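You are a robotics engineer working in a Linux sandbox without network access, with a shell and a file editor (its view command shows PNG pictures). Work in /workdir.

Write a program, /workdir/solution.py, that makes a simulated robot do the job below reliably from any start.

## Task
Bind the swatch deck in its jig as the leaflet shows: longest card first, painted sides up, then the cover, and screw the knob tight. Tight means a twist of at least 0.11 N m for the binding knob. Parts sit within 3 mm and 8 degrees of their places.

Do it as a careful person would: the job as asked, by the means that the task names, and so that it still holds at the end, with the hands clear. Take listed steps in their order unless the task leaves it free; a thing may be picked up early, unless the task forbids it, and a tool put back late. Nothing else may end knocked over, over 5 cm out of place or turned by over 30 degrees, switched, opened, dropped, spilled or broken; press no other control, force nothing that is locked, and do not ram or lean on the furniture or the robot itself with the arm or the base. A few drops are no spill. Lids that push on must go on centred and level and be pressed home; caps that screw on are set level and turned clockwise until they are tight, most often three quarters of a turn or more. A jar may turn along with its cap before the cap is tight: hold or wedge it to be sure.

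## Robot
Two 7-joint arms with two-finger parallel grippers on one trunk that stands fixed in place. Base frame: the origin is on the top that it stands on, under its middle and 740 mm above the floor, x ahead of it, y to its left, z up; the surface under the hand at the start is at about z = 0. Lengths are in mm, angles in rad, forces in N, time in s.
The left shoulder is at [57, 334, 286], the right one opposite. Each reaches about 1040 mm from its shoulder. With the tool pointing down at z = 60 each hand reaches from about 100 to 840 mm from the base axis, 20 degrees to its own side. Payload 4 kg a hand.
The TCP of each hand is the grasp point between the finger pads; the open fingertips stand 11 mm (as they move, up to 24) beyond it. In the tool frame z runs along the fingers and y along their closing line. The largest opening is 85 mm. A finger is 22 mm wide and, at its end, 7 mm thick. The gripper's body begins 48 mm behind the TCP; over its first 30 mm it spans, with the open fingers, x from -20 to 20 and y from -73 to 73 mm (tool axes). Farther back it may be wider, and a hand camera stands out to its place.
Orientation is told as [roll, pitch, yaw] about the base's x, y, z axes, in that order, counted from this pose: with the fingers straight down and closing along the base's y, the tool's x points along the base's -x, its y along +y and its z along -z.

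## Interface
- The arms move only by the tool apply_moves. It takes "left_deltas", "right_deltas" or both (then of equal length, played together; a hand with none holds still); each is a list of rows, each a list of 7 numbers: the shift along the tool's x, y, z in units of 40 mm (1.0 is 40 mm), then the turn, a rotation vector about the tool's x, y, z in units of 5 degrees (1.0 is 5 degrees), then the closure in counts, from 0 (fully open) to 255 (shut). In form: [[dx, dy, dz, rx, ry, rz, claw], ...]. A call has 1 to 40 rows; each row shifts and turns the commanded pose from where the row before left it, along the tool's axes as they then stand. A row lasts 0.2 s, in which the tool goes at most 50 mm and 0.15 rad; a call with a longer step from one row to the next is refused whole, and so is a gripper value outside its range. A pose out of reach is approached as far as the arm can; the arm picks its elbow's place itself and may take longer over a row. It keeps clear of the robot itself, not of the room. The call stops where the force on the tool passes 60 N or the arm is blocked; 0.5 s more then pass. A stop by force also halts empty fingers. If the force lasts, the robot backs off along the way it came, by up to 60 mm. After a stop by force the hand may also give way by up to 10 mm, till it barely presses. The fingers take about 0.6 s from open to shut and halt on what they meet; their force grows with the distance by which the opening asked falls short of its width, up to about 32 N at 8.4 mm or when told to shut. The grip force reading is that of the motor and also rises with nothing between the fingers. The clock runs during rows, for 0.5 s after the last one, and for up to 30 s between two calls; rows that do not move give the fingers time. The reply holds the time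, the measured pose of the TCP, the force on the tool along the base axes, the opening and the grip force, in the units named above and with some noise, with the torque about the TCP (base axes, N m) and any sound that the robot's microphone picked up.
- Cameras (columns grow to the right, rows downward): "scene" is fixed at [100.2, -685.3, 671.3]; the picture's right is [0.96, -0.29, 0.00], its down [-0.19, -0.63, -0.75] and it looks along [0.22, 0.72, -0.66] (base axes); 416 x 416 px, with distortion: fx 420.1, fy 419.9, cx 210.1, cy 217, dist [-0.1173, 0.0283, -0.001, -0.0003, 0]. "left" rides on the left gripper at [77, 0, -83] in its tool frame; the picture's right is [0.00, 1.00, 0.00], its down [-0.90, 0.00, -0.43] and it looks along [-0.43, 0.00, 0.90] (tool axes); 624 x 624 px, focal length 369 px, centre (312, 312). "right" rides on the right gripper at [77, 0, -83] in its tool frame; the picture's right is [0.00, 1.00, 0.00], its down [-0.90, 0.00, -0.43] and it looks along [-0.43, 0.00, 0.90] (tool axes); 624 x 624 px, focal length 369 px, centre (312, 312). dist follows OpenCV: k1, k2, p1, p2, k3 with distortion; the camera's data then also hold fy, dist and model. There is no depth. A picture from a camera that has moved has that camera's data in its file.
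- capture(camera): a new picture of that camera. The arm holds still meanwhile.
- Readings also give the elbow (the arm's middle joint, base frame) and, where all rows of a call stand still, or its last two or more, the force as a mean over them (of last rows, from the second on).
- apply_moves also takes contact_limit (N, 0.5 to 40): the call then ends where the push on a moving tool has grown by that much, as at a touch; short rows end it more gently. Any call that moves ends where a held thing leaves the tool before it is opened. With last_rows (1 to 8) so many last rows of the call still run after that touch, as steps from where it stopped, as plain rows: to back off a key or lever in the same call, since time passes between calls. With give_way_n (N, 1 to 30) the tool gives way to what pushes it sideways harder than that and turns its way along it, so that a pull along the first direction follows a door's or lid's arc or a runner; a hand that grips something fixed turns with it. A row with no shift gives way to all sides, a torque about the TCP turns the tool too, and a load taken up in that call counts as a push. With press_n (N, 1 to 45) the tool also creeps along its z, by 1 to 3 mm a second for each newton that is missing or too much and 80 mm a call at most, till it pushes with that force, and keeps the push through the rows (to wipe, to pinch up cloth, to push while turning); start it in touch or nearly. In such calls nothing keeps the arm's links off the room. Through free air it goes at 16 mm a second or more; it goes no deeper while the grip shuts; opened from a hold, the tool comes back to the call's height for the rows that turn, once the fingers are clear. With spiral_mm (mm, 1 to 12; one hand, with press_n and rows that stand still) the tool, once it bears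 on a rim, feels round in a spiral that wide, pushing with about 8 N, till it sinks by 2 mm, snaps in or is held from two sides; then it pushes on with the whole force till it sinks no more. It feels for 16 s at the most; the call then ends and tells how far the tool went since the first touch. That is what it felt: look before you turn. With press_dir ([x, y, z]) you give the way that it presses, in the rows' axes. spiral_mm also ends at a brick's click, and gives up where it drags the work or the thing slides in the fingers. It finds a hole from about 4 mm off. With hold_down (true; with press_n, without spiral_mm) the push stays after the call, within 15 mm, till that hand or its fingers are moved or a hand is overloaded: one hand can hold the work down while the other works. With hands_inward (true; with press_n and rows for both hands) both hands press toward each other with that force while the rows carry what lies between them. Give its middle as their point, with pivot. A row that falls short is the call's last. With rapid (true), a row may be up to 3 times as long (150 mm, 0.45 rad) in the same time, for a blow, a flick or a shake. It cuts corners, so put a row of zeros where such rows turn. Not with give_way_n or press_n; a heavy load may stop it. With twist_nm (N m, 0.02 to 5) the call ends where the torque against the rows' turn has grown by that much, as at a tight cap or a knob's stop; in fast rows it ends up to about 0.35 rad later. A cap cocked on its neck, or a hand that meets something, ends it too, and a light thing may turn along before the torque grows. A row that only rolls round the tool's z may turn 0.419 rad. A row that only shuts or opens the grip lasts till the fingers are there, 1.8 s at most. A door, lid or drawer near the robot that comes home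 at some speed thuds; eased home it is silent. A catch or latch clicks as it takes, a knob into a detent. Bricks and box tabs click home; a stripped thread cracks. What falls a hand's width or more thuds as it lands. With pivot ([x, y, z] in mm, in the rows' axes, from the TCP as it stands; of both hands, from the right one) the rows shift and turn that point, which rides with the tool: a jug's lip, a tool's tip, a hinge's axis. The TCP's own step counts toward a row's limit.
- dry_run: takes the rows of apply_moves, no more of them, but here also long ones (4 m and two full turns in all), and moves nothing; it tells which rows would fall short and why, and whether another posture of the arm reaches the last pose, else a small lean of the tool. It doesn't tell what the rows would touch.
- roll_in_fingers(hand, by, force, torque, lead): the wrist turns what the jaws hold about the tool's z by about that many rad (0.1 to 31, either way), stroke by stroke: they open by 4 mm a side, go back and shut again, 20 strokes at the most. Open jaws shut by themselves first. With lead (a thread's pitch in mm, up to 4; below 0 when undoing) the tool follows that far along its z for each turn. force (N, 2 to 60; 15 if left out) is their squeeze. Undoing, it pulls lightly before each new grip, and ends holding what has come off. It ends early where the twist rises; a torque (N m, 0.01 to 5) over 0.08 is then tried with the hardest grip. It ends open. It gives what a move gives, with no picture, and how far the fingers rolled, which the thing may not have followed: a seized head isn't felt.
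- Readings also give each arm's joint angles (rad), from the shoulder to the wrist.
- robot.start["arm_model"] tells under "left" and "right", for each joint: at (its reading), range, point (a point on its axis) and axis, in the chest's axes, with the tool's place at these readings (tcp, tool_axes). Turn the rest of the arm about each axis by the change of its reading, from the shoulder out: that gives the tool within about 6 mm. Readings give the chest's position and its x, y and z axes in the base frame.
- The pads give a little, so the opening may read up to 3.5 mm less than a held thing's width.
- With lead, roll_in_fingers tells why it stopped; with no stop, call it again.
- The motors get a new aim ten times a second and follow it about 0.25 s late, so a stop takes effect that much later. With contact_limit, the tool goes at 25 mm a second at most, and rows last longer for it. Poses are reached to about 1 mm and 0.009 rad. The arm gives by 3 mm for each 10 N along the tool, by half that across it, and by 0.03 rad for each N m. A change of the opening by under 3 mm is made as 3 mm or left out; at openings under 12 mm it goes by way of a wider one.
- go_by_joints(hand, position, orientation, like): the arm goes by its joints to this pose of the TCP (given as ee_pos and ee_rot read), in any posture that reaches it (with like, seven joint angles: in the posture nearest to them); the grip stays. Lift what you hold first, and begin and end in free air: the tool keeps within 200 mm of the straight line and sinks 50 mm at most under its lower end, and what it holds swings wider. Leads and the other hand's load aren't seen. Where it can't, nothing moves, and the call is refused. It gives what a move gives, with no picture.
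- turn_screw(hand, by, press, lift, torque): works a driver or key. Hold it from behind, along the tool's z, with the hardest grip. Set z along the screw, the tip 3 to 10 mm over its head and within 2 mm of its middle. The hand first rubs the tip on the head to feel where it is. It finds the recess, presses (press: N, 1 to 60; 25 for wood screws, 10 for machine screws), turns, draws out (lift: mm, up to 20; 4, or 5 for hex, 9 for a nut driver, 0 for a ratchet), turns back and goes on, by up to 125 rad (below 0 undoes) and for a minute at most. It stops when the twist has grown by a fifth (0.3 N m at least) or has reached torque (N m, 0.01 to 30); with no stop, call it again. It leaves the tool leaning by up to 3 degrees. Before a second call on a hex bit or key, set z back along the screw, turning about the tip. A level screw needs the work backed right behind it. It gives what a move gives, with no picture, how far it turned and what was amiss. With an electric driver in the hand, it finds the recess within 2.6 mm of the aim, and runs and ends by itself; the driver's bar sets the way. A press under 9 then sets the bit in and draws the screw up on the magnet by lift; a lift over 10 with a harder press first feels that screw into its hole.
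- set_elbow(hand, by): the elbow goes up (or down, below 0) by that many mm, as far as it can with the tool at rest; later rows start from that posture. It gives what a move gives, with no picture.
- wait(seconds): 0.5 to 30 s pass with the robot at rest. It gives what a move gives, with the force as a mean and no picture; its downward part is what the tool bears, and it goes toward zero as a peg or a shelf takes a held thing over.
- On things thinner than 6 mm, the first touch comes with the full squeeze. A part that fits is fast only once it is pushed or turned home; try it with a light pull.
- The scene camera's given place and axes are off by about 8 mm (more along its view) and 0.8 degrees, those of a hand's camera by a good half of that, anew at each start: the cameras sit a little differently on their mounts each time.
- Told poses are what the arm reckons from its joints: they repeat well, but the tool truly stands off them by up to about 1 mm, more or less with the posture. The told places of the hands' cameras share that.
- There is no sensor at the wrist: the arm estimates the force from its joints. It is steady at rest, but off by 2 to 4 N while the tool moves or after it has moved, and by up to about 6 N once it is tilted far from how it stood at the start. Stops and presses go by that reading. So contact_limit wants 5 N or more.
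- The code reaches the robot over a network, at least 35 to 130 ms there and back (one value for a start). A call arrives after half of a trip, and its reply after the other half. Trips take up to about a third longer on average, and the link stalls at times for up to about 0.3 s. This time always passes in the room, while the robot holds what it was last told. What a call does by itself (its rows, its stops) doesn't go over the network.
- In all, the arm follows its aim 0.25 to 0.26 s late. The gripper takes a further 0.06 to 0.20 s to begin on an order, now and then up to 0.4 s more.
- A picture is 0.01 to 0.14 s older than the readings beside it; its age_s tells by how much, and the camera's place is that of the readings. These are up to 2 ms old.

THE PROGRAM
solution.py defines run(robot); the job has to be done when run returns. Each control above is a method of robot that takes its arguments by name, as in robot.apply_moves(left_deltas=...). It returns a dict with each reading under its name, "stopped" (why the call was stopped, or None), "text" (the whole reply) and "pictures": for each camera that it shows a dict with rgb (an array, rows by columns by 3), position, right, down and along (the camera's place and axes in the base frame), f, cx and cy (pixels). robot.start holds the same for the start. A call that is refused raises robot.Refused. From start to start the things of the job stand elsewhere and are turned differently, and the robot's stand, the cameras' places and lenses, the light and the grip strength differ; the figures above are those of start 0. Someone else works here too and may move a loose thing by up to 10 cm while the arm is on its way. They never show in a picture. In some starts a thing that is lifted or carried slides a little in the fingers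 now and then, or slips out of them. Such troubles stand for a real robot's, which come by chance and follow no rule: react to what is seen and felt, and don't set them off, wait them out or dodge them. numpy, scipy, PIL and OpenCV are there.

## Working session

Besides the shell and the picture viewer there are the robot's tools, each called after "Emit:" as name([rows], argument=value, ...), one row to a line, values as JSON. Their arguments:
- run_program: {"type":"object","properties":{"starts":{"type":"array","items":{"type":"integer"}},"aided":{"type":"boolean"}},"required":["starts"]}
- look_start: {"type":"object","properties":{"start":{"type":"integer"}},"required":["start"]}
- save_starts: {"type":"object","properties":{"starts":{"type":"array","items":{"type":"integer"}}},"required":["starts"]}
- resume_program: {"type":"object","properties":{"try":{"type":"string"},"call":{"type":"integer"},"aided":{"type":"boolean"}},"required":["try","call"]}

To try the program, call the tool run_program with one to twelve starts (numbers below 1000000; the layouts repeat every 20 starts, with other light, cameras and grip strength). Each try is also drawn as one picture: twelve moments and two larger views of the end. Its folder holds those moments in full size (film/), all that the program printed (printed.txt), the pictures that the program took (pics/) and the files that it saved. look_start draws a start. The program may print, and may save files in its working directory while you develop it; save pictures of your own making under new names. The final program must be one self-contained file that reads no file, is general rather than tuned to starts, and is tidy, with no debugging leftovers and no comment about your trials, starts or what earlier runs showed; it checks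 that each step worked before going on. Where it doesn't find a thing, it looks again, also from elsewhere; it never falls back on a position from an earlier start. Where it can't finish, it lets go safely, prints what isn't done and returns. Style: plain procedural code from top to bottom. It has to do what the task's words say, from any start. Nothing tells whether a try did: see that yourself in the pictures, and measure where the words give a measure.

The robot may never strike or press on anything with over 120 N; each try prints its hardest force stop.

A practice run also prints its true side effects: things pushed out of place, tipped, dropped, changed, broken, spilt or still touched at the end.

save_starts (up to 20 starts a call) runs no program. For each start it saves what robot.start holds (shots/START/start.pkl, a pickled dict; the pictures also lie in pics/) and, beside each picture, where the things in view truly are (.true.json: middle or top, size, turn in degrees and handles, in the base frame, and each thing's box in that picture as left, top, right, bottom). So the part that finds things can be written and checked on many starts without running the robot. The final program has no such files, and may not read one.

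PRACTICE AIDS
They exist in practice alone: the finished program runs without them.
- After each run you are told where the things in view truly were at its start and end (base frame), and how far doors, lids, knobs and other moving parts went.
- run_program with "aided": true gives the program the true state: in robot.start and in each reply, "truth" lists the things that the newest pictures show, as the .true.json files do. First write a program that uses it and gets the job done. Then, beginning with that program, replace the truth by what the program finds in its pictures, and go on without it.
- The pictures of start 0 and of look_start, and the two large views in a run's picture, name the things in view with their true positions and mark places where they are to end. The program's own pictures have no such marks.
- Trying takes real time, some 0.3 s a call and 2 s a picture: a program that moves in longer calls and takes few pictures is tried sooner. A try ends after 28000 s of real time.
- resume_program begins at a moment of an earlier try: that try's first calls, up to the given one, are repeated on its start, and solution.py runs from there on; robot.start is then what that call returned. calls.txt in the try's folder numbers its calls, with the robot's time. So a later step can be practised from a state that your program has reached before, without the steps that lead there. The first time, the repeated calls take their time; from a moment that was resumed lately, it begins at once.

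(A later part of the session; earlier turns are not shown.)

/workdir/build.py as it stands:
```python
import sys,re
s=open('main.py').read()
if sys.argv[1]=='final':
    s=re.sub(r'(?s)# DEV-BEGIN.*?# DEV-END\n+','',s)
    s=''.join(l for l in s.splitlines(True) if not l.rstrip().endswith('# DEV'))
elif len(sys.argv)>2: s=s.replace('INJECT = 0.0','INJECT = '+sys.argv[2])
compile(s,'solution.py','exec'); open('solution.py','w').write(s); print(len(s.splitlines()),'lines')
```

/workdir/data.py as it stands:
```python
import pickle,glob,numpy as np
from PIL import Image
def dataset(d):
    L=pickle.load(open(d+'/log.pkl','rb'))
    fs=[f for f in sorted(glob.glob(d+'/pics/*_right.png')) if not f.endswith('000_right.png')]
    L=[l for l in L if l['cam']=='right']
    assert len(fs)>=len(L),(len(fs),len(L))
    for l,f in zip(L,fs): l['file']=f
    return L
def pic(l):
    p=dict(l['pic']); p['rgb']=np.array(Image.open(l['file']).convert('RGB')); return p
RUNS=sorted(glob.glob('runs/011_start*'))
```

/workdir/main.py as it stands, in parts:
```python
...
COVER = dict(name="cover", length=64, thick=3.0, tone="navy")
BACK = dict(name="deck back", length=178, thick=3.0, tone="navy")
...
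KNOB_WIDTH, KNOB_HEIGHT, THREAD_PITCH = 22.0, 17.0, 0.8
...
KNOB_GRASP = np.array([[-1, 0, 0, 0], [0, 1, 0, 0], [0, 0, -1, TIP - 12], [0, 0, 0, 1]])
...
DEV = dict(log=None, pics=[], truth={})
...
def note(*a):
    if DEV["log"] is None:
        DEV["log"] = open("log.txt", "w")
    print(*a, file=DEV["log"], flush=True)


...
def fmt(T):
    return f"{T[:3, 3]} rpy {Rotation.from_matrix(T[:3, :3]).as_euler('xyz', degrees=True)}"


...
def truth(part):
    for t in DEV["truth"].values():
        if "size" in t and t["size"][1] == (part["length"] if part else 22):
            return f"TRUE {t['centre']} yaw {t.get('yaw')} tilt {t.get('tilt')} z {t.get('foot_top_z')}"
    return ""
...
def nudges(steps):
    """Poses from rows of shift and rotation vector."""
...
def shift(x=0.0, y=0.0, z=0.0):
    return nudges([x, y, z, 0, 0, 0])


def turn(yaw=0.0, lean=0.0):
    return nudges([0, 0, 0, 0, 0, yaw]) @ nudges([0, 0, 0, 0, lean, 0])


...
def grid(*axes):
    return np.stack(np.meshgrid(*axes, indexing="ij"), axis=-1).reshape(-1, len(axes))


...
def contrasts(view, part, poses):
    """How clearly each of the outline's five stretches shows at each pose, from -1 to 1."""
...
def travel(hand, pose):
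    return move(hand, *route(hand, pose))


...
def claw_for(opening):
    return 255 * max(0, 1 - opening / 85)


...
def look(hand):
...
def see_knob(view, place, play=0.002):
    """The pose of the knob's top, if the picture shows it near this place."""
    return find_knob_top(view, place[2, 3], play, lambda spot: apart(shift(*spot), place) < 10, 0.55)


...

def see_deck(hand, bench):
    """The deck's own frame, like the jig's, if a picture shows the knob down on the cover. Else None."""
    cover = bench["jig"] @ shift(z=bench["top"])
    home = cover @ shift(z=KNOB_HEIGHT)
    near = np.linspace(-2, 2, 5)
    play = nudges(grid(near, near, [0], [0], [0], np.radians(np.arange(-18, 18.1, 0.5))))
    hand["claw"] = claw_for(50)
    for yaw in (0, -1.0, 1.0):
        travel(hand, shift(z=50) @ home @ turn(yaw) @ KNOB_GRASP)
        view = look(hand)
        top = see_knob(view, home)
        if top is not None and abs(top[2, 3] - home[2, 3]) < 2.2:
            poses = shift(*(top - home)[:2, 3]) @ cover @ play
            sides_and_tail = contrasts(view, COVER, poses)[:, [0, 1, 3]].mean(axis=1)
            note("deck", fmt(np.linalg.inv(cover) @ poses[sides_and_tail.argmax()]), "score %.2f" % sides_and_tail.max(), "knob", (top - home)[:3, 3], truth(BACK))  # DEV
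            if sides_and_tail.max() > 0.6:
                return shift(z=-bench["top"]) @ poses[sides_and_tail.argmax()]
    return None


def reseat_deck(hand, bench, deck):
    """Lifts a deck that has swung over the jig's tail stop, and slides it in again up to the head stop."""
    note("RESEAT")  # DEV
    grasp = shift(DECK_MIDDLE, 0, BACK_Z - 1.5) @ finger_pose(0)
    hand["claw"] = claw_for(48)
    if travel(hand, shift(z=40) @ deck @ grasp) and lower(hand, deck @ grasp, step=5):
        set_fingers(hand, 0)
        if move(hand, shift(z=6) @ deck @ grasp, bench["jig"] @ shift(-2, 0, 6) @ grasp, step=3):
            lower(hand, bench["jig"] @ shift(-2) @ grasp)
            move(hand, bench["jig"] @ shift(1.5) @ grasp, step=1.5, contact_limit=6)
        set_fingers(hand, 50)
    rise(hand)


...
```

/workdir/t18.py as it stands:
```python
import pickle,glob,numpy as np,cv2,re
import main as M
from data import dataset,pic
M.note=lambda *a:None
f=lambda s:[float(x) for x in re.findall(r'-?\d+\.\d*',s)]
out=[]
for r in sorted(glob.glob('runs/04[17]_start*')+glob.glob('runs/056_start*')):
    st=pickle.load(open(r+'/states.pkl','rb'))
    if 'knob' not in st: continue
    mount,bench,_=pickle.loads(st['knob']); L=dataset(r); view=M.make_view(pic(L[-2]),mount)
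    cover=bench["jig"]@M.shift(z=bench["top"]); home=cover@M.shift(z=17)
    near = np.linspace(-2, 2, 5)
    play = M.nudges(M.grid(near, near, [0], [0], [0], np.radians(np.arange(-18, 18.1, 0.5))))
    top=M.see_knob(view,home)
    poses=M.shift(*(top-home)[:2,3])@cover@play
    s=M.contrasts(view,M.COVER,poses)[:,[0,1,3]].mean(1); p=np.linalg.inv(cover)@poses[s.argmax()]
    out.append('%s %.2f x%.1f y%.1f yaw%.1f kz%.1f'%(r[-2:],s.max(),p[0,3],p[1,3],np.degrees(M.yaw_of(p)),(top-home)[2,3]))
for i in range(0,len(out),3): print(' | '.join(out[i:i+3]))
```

```bash
cd /workdir && python3 - <<'E'
s=open('main.py').read()
def between(a,b,new):
    global s
    i=s.index(a); j=s.index(b,i)
    s=s[:i]+new+s[j:]
between('def see_deck(','def reseat_deck(','''def see_deck(hand, bench):
    """The deck's own frame, like the jig's, if a picture shows the knob down on the cover. Else None."""
    cover = bench["jig"] @ shift(z=bench["top"])
    home = cover @ shift(z=KNOB_HEIGHT)
    near = np.linspace(-2, 2, 7)
    steps = grid(near, near, [0], [0], [0], np.radians(np.arange(-18, 18.1, 0.5)))
    hand["claw"] = claw_for(50)
    for yaw in (0, -1.0, 1.0):
        travel(hand, shift(z=50) @ home @ turn(yaw) @ KNOB_GRASP)
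        view = look(hand)
        top = see_knob(view, home)
        if top is None or abs(top[2, 3] - home[2, 3]) > 3:
            continue
        under_knob = shift(*(top - home)[:2, 3]) @ cover
        sides_and_tail = contrasts(view, COVER, under_knob @ nudges(steps))[:, [0, 1, 3]].mean(axis=1)
        best = sides_and_tail.max()
        note("deck", fmt(np.linalg.inv(cover) @ under_knob @ nudges(steps[sides_and_tail > best - 0.05].mean(axis=0))), "score %.2f" % best, "knob", (top - home)[:3, 3], truth(BACK))  # DEV
        if best > 0.6:
            return shift(z=-bench["top"]) @ under_knob @ nudges(steps[sides_and_tail > best - 0.05].mean(axis=0))
    return None


''')
open('main.py','w').write(s)
t=open('t18.py').read()
t=t.replace("near = np.linspace(-2, 2, 5)","near = np.linspace(-2, 2, 7)").replace("play = M.nudges(M.grid(near, near, [0], [0], [0], np.radians(np.arange(-18, 18.1, 0.5))))","steps=M.grid(near, near, [0], [0], [0], np.radians(np.arange(-18, 18.1, 0.5))); play=M.nudges(steps)").replace("poses[s.argmax()]","M.shift(*(top-home)[:2,3])@cover@M.nudges(steps[s>s.max()-.05].mean(0))")
open('t18.py','w').write(t)
E
python3 t18.py; python3 build.py final && awk 'length > 120 {print FILENAME": "FNR": "length}' solution.py; python3 build.py dev; cp main.py main_v12.py; sed -n '/===== 74/,/===== square/p' runs/056_start87/log.txt | grep -v '^  pic'| cut -c1-170; grep -B3 -A3 MOVE runs/056_start84/log.txt | head -8 | cut -c1-200
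```

```text
52 0.94 x-0.9 y-0.8 yaw-2.2 kz0.1 | 53 0.96 x-1.3 y-0.3 yaw0.7 kz0.4 | 54 0.96 x-0.2 y-0.6 yaw-0.3 kz1.2
55 0.95 x0.6 y-0.1 yaw0.4 kz1.0 | 56 0.96 x-0.9 y0.1 yaw2.5 kz0.5 | 57 0.96 x-0.2 y0.2 yaw-0.6 kz0.5
58 0.97 x-0.8 y0.3 yaw2.1 kz0.4 | 59 0.97 x0.2 y0.0 yaw1.6 kz0.9 | 60 0.85 x-0.1 y0.2 yaw-2.5 kz0.3
61 0.97 x-0.5 y-1.6 yaw-3.0 kz0.6 | 62 0.98 x-1.2 y-0.9 yaw-0.9 kz0.9 | 63 0.98 x-1.1 y-0.5 yaw0.7 kz0.4
64 0.85 x0.0 y0.2 yaw-0.1 kz0.9 | 65 0.97 x-0.7 y0.3 yaw0.8 kz0.6 | 66 0.97 x-0.6 y0.6 yaw0.1 kz1.0
67 0.98 x-0.8 y0.6 yaw0.6 kz0.4 | 68 0.96 x0.1 y0.3 yaw-0.6 kz0.9 | 69 0.96 x-0.1 y-0.1 yaw-0.1 kz0.6
70 0.96 x-1.3 y-0.2 yaw-0.4 kz0.3 | 71 0.96 x0.4 y-0.0 yaw0.1 kz1.1 | 72 0.95 x-1.4 y0.3 yaw0.8 kz0.2
74 0.96 x1.0 y0.6 yaw0.2 kz0.3 | 76 0.97 x-0.9 y0.1 yaw0.5 kz1.0 | 77 0.96 x-4.6 y-4.1 yaw-12.9 kz0.7
78 0.97 x-0.3 y0.1 yaw-1.0 kz2.2 | 79 0.96 x0.3 y0.1 yaw0.0 kz1.3 | 80 0.98 x-0.7 y0.5 yaw0.5 kz0.9
81 0.96 x0.2 y0.2 yaw-0.0 kz0.4 | 82 0.97 x-1.7 y0.8 yaw1.3 kz1.0 | 83 0.95 x-0.3 y-0.5 yaw-0.6 kz0.2
84 0.83 x-0.6 y-0.2 yaw-0.4 kz0.8 | 85 0.97 x-0.5 y-0.4 yaw-0.0 kz0.3 | 86 0.97 x0.1 y0.1 yaw0.0 kz0.7
87 0.97 x-3.7 y-3.6 yaw-13.8 kz1.0
1069 lines
1162 lines
===== 74 mm card t 337.6
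grasp depth 8.0 aside 0.0 lean 0
lying [ 476.98 -156.23   16.57] rpy [0.   0.01 0.13] score 1.00 share 1.00 
grip 36.0 30.3 short by -0.0
held 0.2 [425.25  -6.42  73.66] rpy [-0.28 -0.03  0.15] change [ 0.13 -0.54 -0.32] rpy [-0.51  0.13 -0.26] score 1.00 share 0.99 
   MOVE [387.06  -6.28  68.44] rpy [ 0.39 -0.08  0.35] err [-0.94  0.41 -4.06] [-0.13 -5.59  3.03] [-1.0, -0.5, 1.6] stopped in row 5 (right hand): the force on the tool 
held 0.2 [426.05  -5.92  57.61] rpy [ 0.21 -0.37  0.11] change [-0.11  0.18  0.08] rpy [0.15 0.07 0.07] score 1.00 share 0.99 
hole - post [ 0.94  0.56 57.61] force [-1.0, -0.5, 1.7] lowest 51.3
MISS
held 0.2 [424.44  -7.58  72.92] rpy [-0.01  0.14  0.24] change [-0.27 -0.11 -0.15] rpy [-0.17 -0.01  0.02] score 1.00 share 0.99 
held 0.2 [424.67  -6.65  53.2 ] rpy [ 0.13 -0.01  0.15] change [ 0.33  0.2  -0.32] rpy [ 0.14 -0.15  0.03] score 1.00 share 0.98 
hole - post [-0.43 -0.16 53.2 ] force [0.3, 0.7, 4.1] lowest 50.7
off [0.43 0.17]
off [-0.17 -0.23]
stacked 45.0 0.99 49.4 0.49 
===== cover t 367.3
grasp depth 7.0 aside 0.0 lean 0
lying [276.55  77.59  17.01] rpy [ 0.   -0.03  0.12] score 0.97 share 0.84 
grip 36.0 30.1 short by -0.5
held 0.2 [426.06  -7.25  74.25] rpy [-0.55 -1.09  0.52] change [ 1.23 -0.5  -1.26] rpy [-0.73 -0.77  0.4 ] score 0.86 share 0.74 
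held 0.2 [424.42  -5.66  53.73] rpy [-0.2   0.6   0.39] change [-0.17 -0.06 -0.39] rpy [-0.16  0.77 -0.12] score 0.93 share 0.84 
hole - post [-0.69  0.83 53.73] force [0.7, -1.1, 2.3] lowest 50.3
off [ 0.69 -0.83]
off [0.19 0.27]
stacked 47.0 0.97 49.4 0.90 
PRESS
squeeze -3 36.0 18.9 [1.0, 0.2, 4.7]
stacked 47.0 0.96 49.4 0.79 
===== square
  pic 0 t 5.5
  pic 1 t 8.5
settle 5.4
   MOVE [465.52 152.26 215.63] rpy [ 0.   20.05  0.57] err [ 0.28 -5.36  0.03] [ 0.72 -1.   -1.97] [-0.8, 0.9, 0.0] None
  pic 2 t 13.0
  pic 3 t 17.0
  pic 4 t 21.7
--
```

```bash
cd /workdir && ls && wc -l main.py solution.py
```

```text
aided1.py
all_left.png
all_right.png
all_scene.png
build.py
data.py
dropcall.py
drops.pkl
edit1.py
faces.pkl
fallvis.py
hung.py
hungcall.py
knobset.pkl
knobset.py
knobvis.py
lib0.py
lib1.py
lost.pkl
lostpics.py
m.png
m2.png
main.py
main_v1.py
main_v10.py
main_v11.py
main_v12.py
main_v2.py
main_v3.py
main_v4.py
main_v5.py
main_v6.py
main_v7.py
main_v8.py
main_v9.py
mklost.py
mktest.py
mont.py
mounts.pkl
pics
rec.py
rep.py
rests.pkl
rolls.py
rough
runs
shots
slides.py
snip.py
snip.tmpl
snip2.py
solution.py
st.py
stacked.pkl
start0
summ.py
t1.py
t10.py
t11.py
t12.py
t13.py
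t14.py
t15.py
t16.py
t17.py
t18.py
t2.py
t3.py
t4.py
t5.py
t6.py
t7.py
t8.py
t9.py
vis0.py
vision.py
  1162 main.py
  1162 solution.py
  2324 total
```

```bash
cd /workdir && sed -n 1,420p main.py
```

```text
"""Bind the swatch deck with the right hand: cards from long to short, the cover, then the knob.

Lengths are in mm and angles in rad. A pose is a 4 x 4 matrix in the base frame. The frame of a
flat part has its origin in the middle of the hole on the printed face, x toward the head end and
z out of that face. The jig's frame has its origin under the post at z = 0, with the same x.
"""
import cv2
import numpy as np
from scipy import ndimage
from scipy.optimize import least_squares
from scipy.spatial.transform import Rotation

# The kit: sizes, heights over the table, and the twist asked of the knob.
WIDTH = 36.0
HOLE_FROM_HEAD = 12.0
HOLE_RADIUS = 3.1
CARDS = [dict(name=f"{n} mm card", length=n, thick=2.0, tone="white") for n in range(170, 73, -8)]
COVER = dict(name="cover", length=64, thick=3.0, tone="navy")
BACK = dict(name="deck back", length=178, thick=3.0, tone="navy")
BOARD_Z, RISER_Z, BACK_Z, SHOULDER_Z, POST_Z = 6.0, 14.0, 21.0, 49.4, 56.0
POST_RADIUS = 2.5
DECK_MIDDLE, LEAFLET_X = -44.0, 90.0
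KNOB_WIDTH, KNOB_HEIGHT, THREAD_PITCH = 22.0, 17.0, 0.8
GROOVE_RADIUS, RIM_RADIUS = 8.62, 10.9
TIGHT_NM, LEAST_TURNS = 0.18, 4

# The robot: the hand's geometry, and how it travels and looks (viewpoints are in the jig's frame).
FINGERS_DOWN = np.diag([-1.0, 1.0, -1.0, 1.0])
CAMERA_IN_TOOL = np.array([[0, -0.9, -0.43, 77], [1, 0, 0, 0], [0, -0.43, 0.9, -83], [0, 0, 0, 1]])
CAMERA_LEAN = 0.44
TIP = 23.0
KNOB_GRASP = np.array([[-1, 0, 0, 0], [0, 1, 0, 0], [0, 0, -1, TIP - 12], [0, 0, 0, 1]])
HALF_FINGER = 11.0
LEANS = np.radians([0, 8, 14, 20, 28])
TRAVEL_Z = 95.0
MIDDLE_YAW = -1.45
VIEWPOINTS = ([(-5, -150), (-5, 110)], [(-70, -250), (-70, 0), (-70, 200)], [(-5, -250), (-5, -20), (-5, 200)])
WORK_POSTURE = [0.0, 0.33, -0.66, 1.45, 0.2, 1.43, 2.49]


class NotDone(Exception):
    """A step could not be finished."""


# DEV-BEGIN
import pickle, time
DEV = dict(log=None, pics=[], truth={})
np.set_printoptions(precision=2, suppress=True, linewidth=250)


def note(*a):
    if DEV["log"] is None:
        DEV["log"] = open("log.txt", "w")
    print(*a, file=DEV["log"], flush=True)


def mark(hand, bench, tag):
    note("=====", tag, "t", hand["reading"]["time"])
    DEV["tag"] = tag
    DEV.setdefault("states", {})[tag] = pickle.dumps((hand["mount"], bench, hand["reading"]["time"]))
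    pickle.dump(DEV["states"], open("states.pkl", "wb"))


def fmt(T):
    return f"{T[:3, 3]} rpy {Rotation.from_matrix(T[:3, :3]).as_euler('xyz', degrees=True)}"


INJECT = 0.0
RNG = np.random.default_rng()


def inject(hand, part, target):
    name = part["name"] if part else "knob"
    if name in DEV.setdefault("dropped", set()) or RNG.random() >= INJECT or not holds(hand, WIDTH if part else KNOB_WIDTH):
        return
    DEV["dropped"].add(name)
    rows = rows_through(hand["aim"], route(hand, target), hand["claw"], 40)
    k = int(RNG.integers(0, len(rows)))
    rows = rows[:k] + [r[:6] + [claw_for(46 if part else 32)] for r in rows[k:k + 1]]
    hand["robot"].apply_moves(right_deltas=rows)
    hand["robot"].wait(seconds=0.5)
    set_fingers(hand, 0)
    hand["aim"] = tool_pose(hand["reading"])
    note("DROP at", hand["aim"][:3, 3])


def truth(part):
    for t in DEV["truth"].values():
        if "size" in t and t["size"][1] == (part["length"] if part else 22):
            return f"TRUE {t['centre']} yaw {t.get('yaw')} tilt {t.get('tilt')} z {t.get('foot_top_z')}"
    return ""
# DEV-END


# Poses

def nudges(steps):
    """Poses from rows of shift and rotation vector."""
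    steps = np.asarray(steps, float)
    poses = np.tile(np.eye(4), steps.shape[:-1] + (1, 1))
    poses[..., :3, :3] = Rotation.from_rotvec(steps[..., 3:]).as_matrix()
    poses[..., :3, 3] = steps[..., :3]
    return poses


def shift(x=0.0, y=0.0, z=0.0):
    return nudges([x, y, z, 0, 0, 0])


def turn(yaw=0.0, lean=0.0):
    return nudges([0, 0, 0, 0, 0, yaw]) @ nudges([0, 0, 0, 0, lean, 0])


def carry(poses, points):
    """Points given in the frame of each pose, in the frame that holds the poses."""
    return points @ np.swapaxes(poses[..., :3, :3], -1, -2) + poses[..., None, :3, 3]


def yaw_of(pose, near=0.0):
    """The heading of a pose, from its y axis, within half a turn of a given one."""
    return (np.arctan2(-pose[0, 1], pose[1, 1]) - near + np.pi) % (2 * np.pi) + near - np.pi


def place_of(pose):
    return shift(*pose[:3, 3])


def middle_of(part):
    return shift(HOLE_FROM_HEAD - part["length"] / 2)


def tilt_of(pose):
    return np.arccos(np.clip(pose[2, 2], -1, 1))


def apart(a, b):
    return np.linalg.norm(a[:2, 3] - b[:2, 3])


def about_middle(part, nudge):
    """A change of a part's pose that is given about its middle."""
    return middle_of(part) @ nudge @ np.linalg.inv(middle_of(part))


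def grid(*axes):
    return np.stack(np.meshgrid(*axes, indexing="ij"), axis=-1).reshape(-1, len(axes))


# Pictures

def make_view(picture, mount):
    """A picture with its camera's corrected pose, and the tones in which the parts stand out."""
    told = shift(*picture["position"])
    axes = np.column_stack([picture[key] for key in ("right", "down", "along")])
    told[:3, :3] = Rotation.from_matrix(axes).as_matrix()
    rgb = cv2.GaussianBlur(np.asarray(picture["rgb"], np.float32), (0, 0), 0.6)
    red, blue = rgb[..., 0], rgb[..., 2]
    lines = 1 - ((rgb + 30) / (cv2.morphologyEx(rgb, cv2.MORPH_CLOSE, ring(0, 3)) + 30)).min(axis=2)
    return dict(told=told, pose=told @ mount, f=picture["f"],
                centre=np.array([picture["cx"], picture["cy"]]) - 0.5,
                rgb=rgb, white=rgb.min(axis=2), grey=rgb.mean(axis=2), lines=lines,
                navy=200 * (blue - red) / (blue + red + 20))


def project(view, points):
    local = (points - view["pose"][:3, 3]) @ view["pose"][:3, :3]
    return view["centre"] + view["f"] * local[..., :2] / np.maximum(local[..., 2:], 1)


def on_plane(view, pixel, z):
    ray = view["pose"][:3, :3] @ np.append((pixel - view["centre"]) / view["f"], 1)
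    eye = view["pose"][:3, 3]
    return eye + ray * (z - eye[2]) / ray[2]


def sample(view, tone, points):
    """The picture's values at a table of points in space."""
    pixels = project(view, points).astype(np.float32)
    return cv2.remap(view[tone], pixels, None, cv2.INTER_LINEAR, borderMode=cv2.BORDER_REPLICATE)


def top_view(view, tone, z, yaw=0.0, pitch=1):
    """The plane at height z at one pixel for `pitch` millimetres, its points, and which of them are in view."""
    x, y = np.mgrid[-300:300:pitch, -300:300:pitch]
    points = carry(shift(*on_plane(view, view["centre"] - [0, 60], z)) @ turn(yaw), np.stack([x, y, 0 * x], axis=-1))
    seen = (np.abs(project(view, points) - view["centre"]) < view["centre"] - 2).all(axis=-1)
    return sample(view, tone, points), points, seen


def ring(inner, outer):
    n = int(outer)
    radius = np.hypot(*np.mgrid[-n:n + 1, -n:n + 1])
    return ((radius >= inner) & (radius <= outer)).astype(np.uint8)


def spokes(count):
    angles = np.linspace(0, 2 * np.pi, count, endpoint=False)
    return np.column_stack([np.cos(angles), np.sin(angles), 0 * angles])


def peaks(score, points, least, count):
    """The points at the highest local peaks of a score."""
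    top = (score == cv2.dilate(score, ring(0, 8))) & (score > least)
    return points[top][np.argsort(-score[top])][:count]


def fit_disc(view, tone, centre, radius, reach):
    """Centre and radius of a dark level disc, and the share of its rim that agrees."""
    ways = spokes(48)
    terms = np.column_stack([ways[:, :2], np.ones(len(ways))])
    radii = radius + np.linspace(-reach, reach, 61)
    for _ in range(3):
        profiles = sample(view, tone, centre + ways[:, None] * radii[:, None])
        slopes = ndimage.gaussian_filter1d(profiles, 3, axis=1, order=1, mode="nearest")
        rim = radii[slopes.argmax(axis=1)]
        weights = np.ones(len(rim))
        for _ in range(8):
            answer = np.linalg.lstsq(terms * weights[:, None], rim * weights, rcond=None)[0]
            weights = 1 / np.hypot(1, (terms @ answer - rim) / (0.05 * radius))
        centre = centre + [answer[0], answer[1], 0]
    return centre, answer[2], np.mean(weights > 0.5)


def find_holes(view, tone, z):
    """The centres of the punched holes in faces of this tone that lie at this height."""
    flat, points, seen = top_view(view, tone, z)
    depth = cv2.erode(cv2.blur(flat, (3, 3)), ring(5.5, 7)) - cv2.blur(flat, (3, 3))
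    discs = [fit_disc(view, tone, point, HOLE_RADIUS, 2.0) for point in peaks(depth * seen, points, 15, 30)]
    return [centre for centre, radius, share in discs if share > 0.5 and 2.0 < radius < 3.8]


def fit_mount(views):
    """How the camera sits off its told pose: the cards' holes must agree between all views."""
    z = RISER_Z + 1.5
    sightings = [(view, project(view, hole)) for view in views for hole in find_holes(view, "white", z)]
    if len(sightings) < 15:
        return None

    def spots(step):
        mount = nudges(step)
        return np.array([on_plane(dict(view, pose=view["told"] @ mount), pixel, z)[:2] for view, pixel in sightings])

    def scatter(step):
        found = spots(step)
        return np.concatenate([(found - mean @ found).ravel(), step / [50, 50, 50, 0.1, 0.1, 0.1]])

    step = np.zeros(6)
    for gap in (25, 4, 1.5):
        found = spots(step)
        same = np.linalg.norm(found[:, None] - found, axis=-1) < gap
        mean = same / same.sum(axis=1, keepdims=True)
        step = least_squares(scatter, step, x_scale=[1, 1, 1, 0.003, 0.003, 0.003], loss="soft_l1", f_scale=0.3).x
    note("mount", step[:3], step[3:] * 1000, "rms", scatter(step)[:-6].std().round(2), "n", np.sum(same.sum(axis=1) > 2))  # DEV
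    return nudges(step) if np.sum(same.sum(axis=1) > 2) >= 15 else None


def outline(part):
    """Points round a part's face (two sides, head, tail, hole) and their outward normals."""
    tail = HOLE_FROM_HEAD - part["length"]
    along, across = np.linspace(tail + 2, HOLE_FROM_HEAD - 2, 30), np.linspace(2 - WIDTH / 2, WIDTH / 2 - 2, 16)
    rows = np.array([(x, side * WIDTH / 2, 0, 0, side, 0) for side in (-1, 1) for x in along]
                    + [(x, y, 0, np.sign(x), 0, 0) for x in (HOLE_FROM_HEAD, tail) for y in across]
                    + [(*HOLE_RADIUS * way, *-way) for way in spokes(12)])
    return rows[:, :3], rows[:, 3:]


def contrasts(view, part, poses):
    """How clearly each of the outline's five stretches shows at each pose, from -1 to 1."""
    points, normals = outline(part)
    inside = sample(view, part["tone"], carry(poses, points - 0.8 * normals))
    outside = sample(view, part["tone"], carry(poses, points + 1.5 * normals))
    stretches = np.split(np.tanh((inside - outside) / 20), [30, 60, 76, 92], axis=1)
    return np.column_stack([stretch.mean(axis=1) for stretch in stretches])


def best_pose(view, part, poses):
    """The one of these poses at which the part's outline shows best, and its score."""
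    stretches = contrasts(view, part, poses)
    scores = 0.6 * stretches.mean(axis=1) + 0.4 * stretches[:, :4].min(axis=1)
    return poses[scores.argmax()], scores.max()


def search_pose(view, part, pose, spread):
    """The best match near a pose, by trials about the part's middle that close in round by round."""
    random = np.random.default_rng(0)
    for shrink in (1.0, 0.6, 0.3, 0.15):
        steps = np.vstack([np.zeros(6), random.normal(size=(1500, 6)) * spread * shrink])
        pose, score = best_pose(view, part, pose @ about_middle(part, nudges(steps)))
    return pose, score


def rim_pixels(view, part, pose, reach):
    """For each outline point, the pixel of the first clear edge going outward, and whether there is one."""
    points, normals = outline(part)
    offsets = np.arange(-reach - 0.6, reach + 0.65, 0.1)
    probes = points[:, None] + normals[:, None] * offsets[:, None]
    on_hole = np.linalg.norm(points, axis=1, keepdims=True) < 2 * HOLE_RADIUS
    smear = (np.cross([0, 0, 1], normals) * np.where(on_hole, 0.2, 0.8))[:, None]
    tone = "white" if part["tone"] == "white" else "grey"
    profiles = np.mean([sample(view, tone, carry(pose, probes + k * smear)) for k in (-1, 0, 1)], axis=0)
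    slopes = -10 * ndimage.gaussian_filter1d(profiles, 2, axis=1, order=1)[:, 6:-6]
    if part["tone"] == "navy":
        # A dark part is darker than what lies behind it, but lighter than its own side wall.
        sight = carry(np.linalg.inv(pose), view["pose"][None, :3, 3]) - points
        slopes[np.sum(sight * normals, axis=1) < 0.25 * sight[:, 2]] *= -1
    inner = slopes[:, 1:-1]
    clear = inner > np.maximum(8, 0.4 * slopes.max(axis=1, keepdims=True))
    edges = clear & (inner > slopes[:, :-2]) & (inner >= slopes[:, 2:])
    rim = points + normals * offsets[7 + edges.argmax(axis=1), None]
    return project(view, carry(pose, rim)), edges.any(axis=1)


def fit_outline(view, part, pose, spread, pads_at=np.inf):
    """The pose that fits the edges best, and the share of them that agree. The pads hide some."""
    points, normals = outline(part)
    shown = (np.abs(points[:, 0] - pads_at) > HALF_FINGER + 2) | (normals[:, 1] == 0)

    def misfit(step):
        gaps = np.sum((project(view, carry(pose @ nudges(step), points)) - pixels) * across, axis=1)
        return np.concatenate([gaps[found & shown], 0.5 * step / spread])

    step = np.zeros(6)
    for reach in (2.6, 1.5, 1.0):
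        now = pose @ nudges(step)
        pixels, found = rim_pixels(view, part, now, reach)
        along = project(view, carry(now, points + np.cross([0, 0, 1], normals))) - project(view, carry(now, points))
        across = along[:, ::-1] * [1, -1] / np.linalg.norm(along, axis=1, keepdims=True)
        step = least_squares(misfit, step, x_scale=spread, loss="cauchy", f_scale=0.6).x
    return pose @ nudges(step), np.sum(np.abs(misfit(step)[:-6]) < 0.8) / shown.sum()


def find_flat_parts(view, parts):
    """Part, pose and score of all that lie level on risers, told apart by their length."""
    found = []
    for tone, thick in {(part["tone"], part["thick"]) for part in parts}:
        for hole in find_holes(view, tone, RISER_Z + thick):
            poses = shift(*hole) @ nudges(grid([0], [0], [0], [0], [0], np.radians(np.arange(0, 360, 1.5))))
            rough = poses[contrasts(view, dict(COVER, tone=tone), poses)[:, :3].mean(axis=1).argmax()]
            near = [-0.6, 0, 0.6]
            poses = rough @ nudges(grid(near, near, [0], [0], [0], np.radians(np.arange(-2.4, 2.5, 0.4))))
            fits = [(part, *best_pose(view, part, poses)) for part in parts if part["tone"] == tone]
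            found.append(max(fits, key=lambda fit: fit[2]))
    return [fit for fit in found if fit[2] > 0.75]


def face_at(view, part, pose):
    """The colours where the part's face would be at this pose, at one pixel a millimetre."""
    x, y = np.mgrid[HOLE_FROM_HEAD - part["length"]:HOLE_FROM_HEAD, -WIDTH / 2:WIDTH / 2] + 0.5
    return sample(view, "rgb", carry(pose, np.stack([x, y, 0 * x], axis=-1)))


def find_face(view, part, z):
    """The level pose at this height that looks most like the part's face, and how well it matches."""
    face = cv2.resize(part["face"], None, fx=0.5, fy=0.5, interpolation=cv2.INTER_AREA)
    from_corner = shift(part["length"] - HOLE_FROM_HEAD - 1, WIDTH / 2 - 1)
    fits = []
    for yaw in np.radians(np.arange(0, 360, 5)):
        flat, points, _ = top_view(view, "rgb", z, yaw, pitch=2)
        _, match, _, (column, row) = cv2.minMaxLoc(cv2.matchTemplate(flat, face, cv2.TM_CCORR_NORMED))
        fits.append((shift(*points[row, column]) @ turn(yaw) @ from_corner, match))
    return max(fits, key=lambda fit: fit[1])


def detail_of(face, blur):
    """The pattern of a face at one scale, whatever the light on it."""
    fine, coarse = (cv2.GaussianBlur(np.log(face + 30), (0, 0), size) for size in (blur, 3 * blur))
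    detail = (fine - coarse)[::round(blur), ::round(blur)].ravel()
    return detail / (detail.std() + 0.001)


def fit_face(views, part, pose):
    """The pose near this one at which the face matches all views best, and their correlation there."""
    def moved(step):
        return pose @ about_middle(part, nudges((step - 1) * [10, 10, 15, 0.3, 0.2, 0.2]))

    def misfit(step):
        gaps = [detail_of(face_at(view, part, moved(step)), blur) - wanted for view in views]
        return np.concatenate(gaps + [2 * (step - 1)])

    step = np.ones(6)
    for blur in (3, 1.5, 0.8):
        wanted = detail_of(part["face"], blur)
        step = least_squares(misfit, step, diff_step=0.02, loss="cauchy", max_nfev=12).x
    return moved(step), 1 - np.mean(misfit(step)[:-6] ** 2) / 2


def find_back(view):
    """The pose of the empty deck back: a navy strip of its size, with the post near one end."""
    flat, points, seen = top_view(view, "navy", BACK_Z)
    for level in (10, 0, 20, -10, 30):
        labels, _ = ndimage.label(ndimage.binary_opening((flat > level) & seen, iterations=2))
        for label in np.flatnonzero(np.bincount(labels.ravel())[1:] > 4000) + 1:
            middle, size, angle = cv2.minAreaRect(points[labels == label][:, :2].astype(np.float32))
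            if abs(max(size) - BACK["length"]) < 14 and abs(min(size) - WIDTH) < 7:
                yaw = np.radians(angle + 90 * (size[0] < size[1]))
                ends = [shift(*middle, BACK_Z) @ turn(yaw + half) @ shift(max(size) / 2 - HOLE_FROM_HEAD)
                        for half in (0, np.pi)]
                return min(ends, key=lambda end: sample(view, "navy", end[:3, 3] + 2 * spokes(8)[None]).min())
    return None


def find_discs(view, z):
    """Likely places of the knob's top near this height: plain discs of its size."""
    flat, points, seen = top_view(view, "rgb", z)
    steps = []
    for way in spokes(24)[:, :2]:
        inner, rim, outer = (np.roll(flat, np.round((RIM_RADIUS + out) * way).astype(int), axis=(0, 1))
                             for out in (-6, -1.4, 1.6))
        steps.append(np.abs(outer - rim).sum(axis=2) - np.abs(rim - inner).sum(axis=2))
    return peaks(np.tanh(np.sort(steps, axis=0)[2:12] / 40).mean(axis=0) * seen, points, 0.2, 30)


def fit_knob_top(view, pose, spread):
    """The pose of the knob's top that fits its groove and its rim best, and the share of them that agrees."""
    ways = spokes(60)
    circles = ways * np.array([GROOVE_RADIUS, RIM_RADIUS])[:, None, None]

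    def misfit(step):
        gaps = np.sum((project(view, carry(pose @ nudges(step), circles)) - pixels) * across, axis=-1)
        return np.concatenate([(gaps * [[1], [0.4]])[found], 0.5 * step / spread])
```

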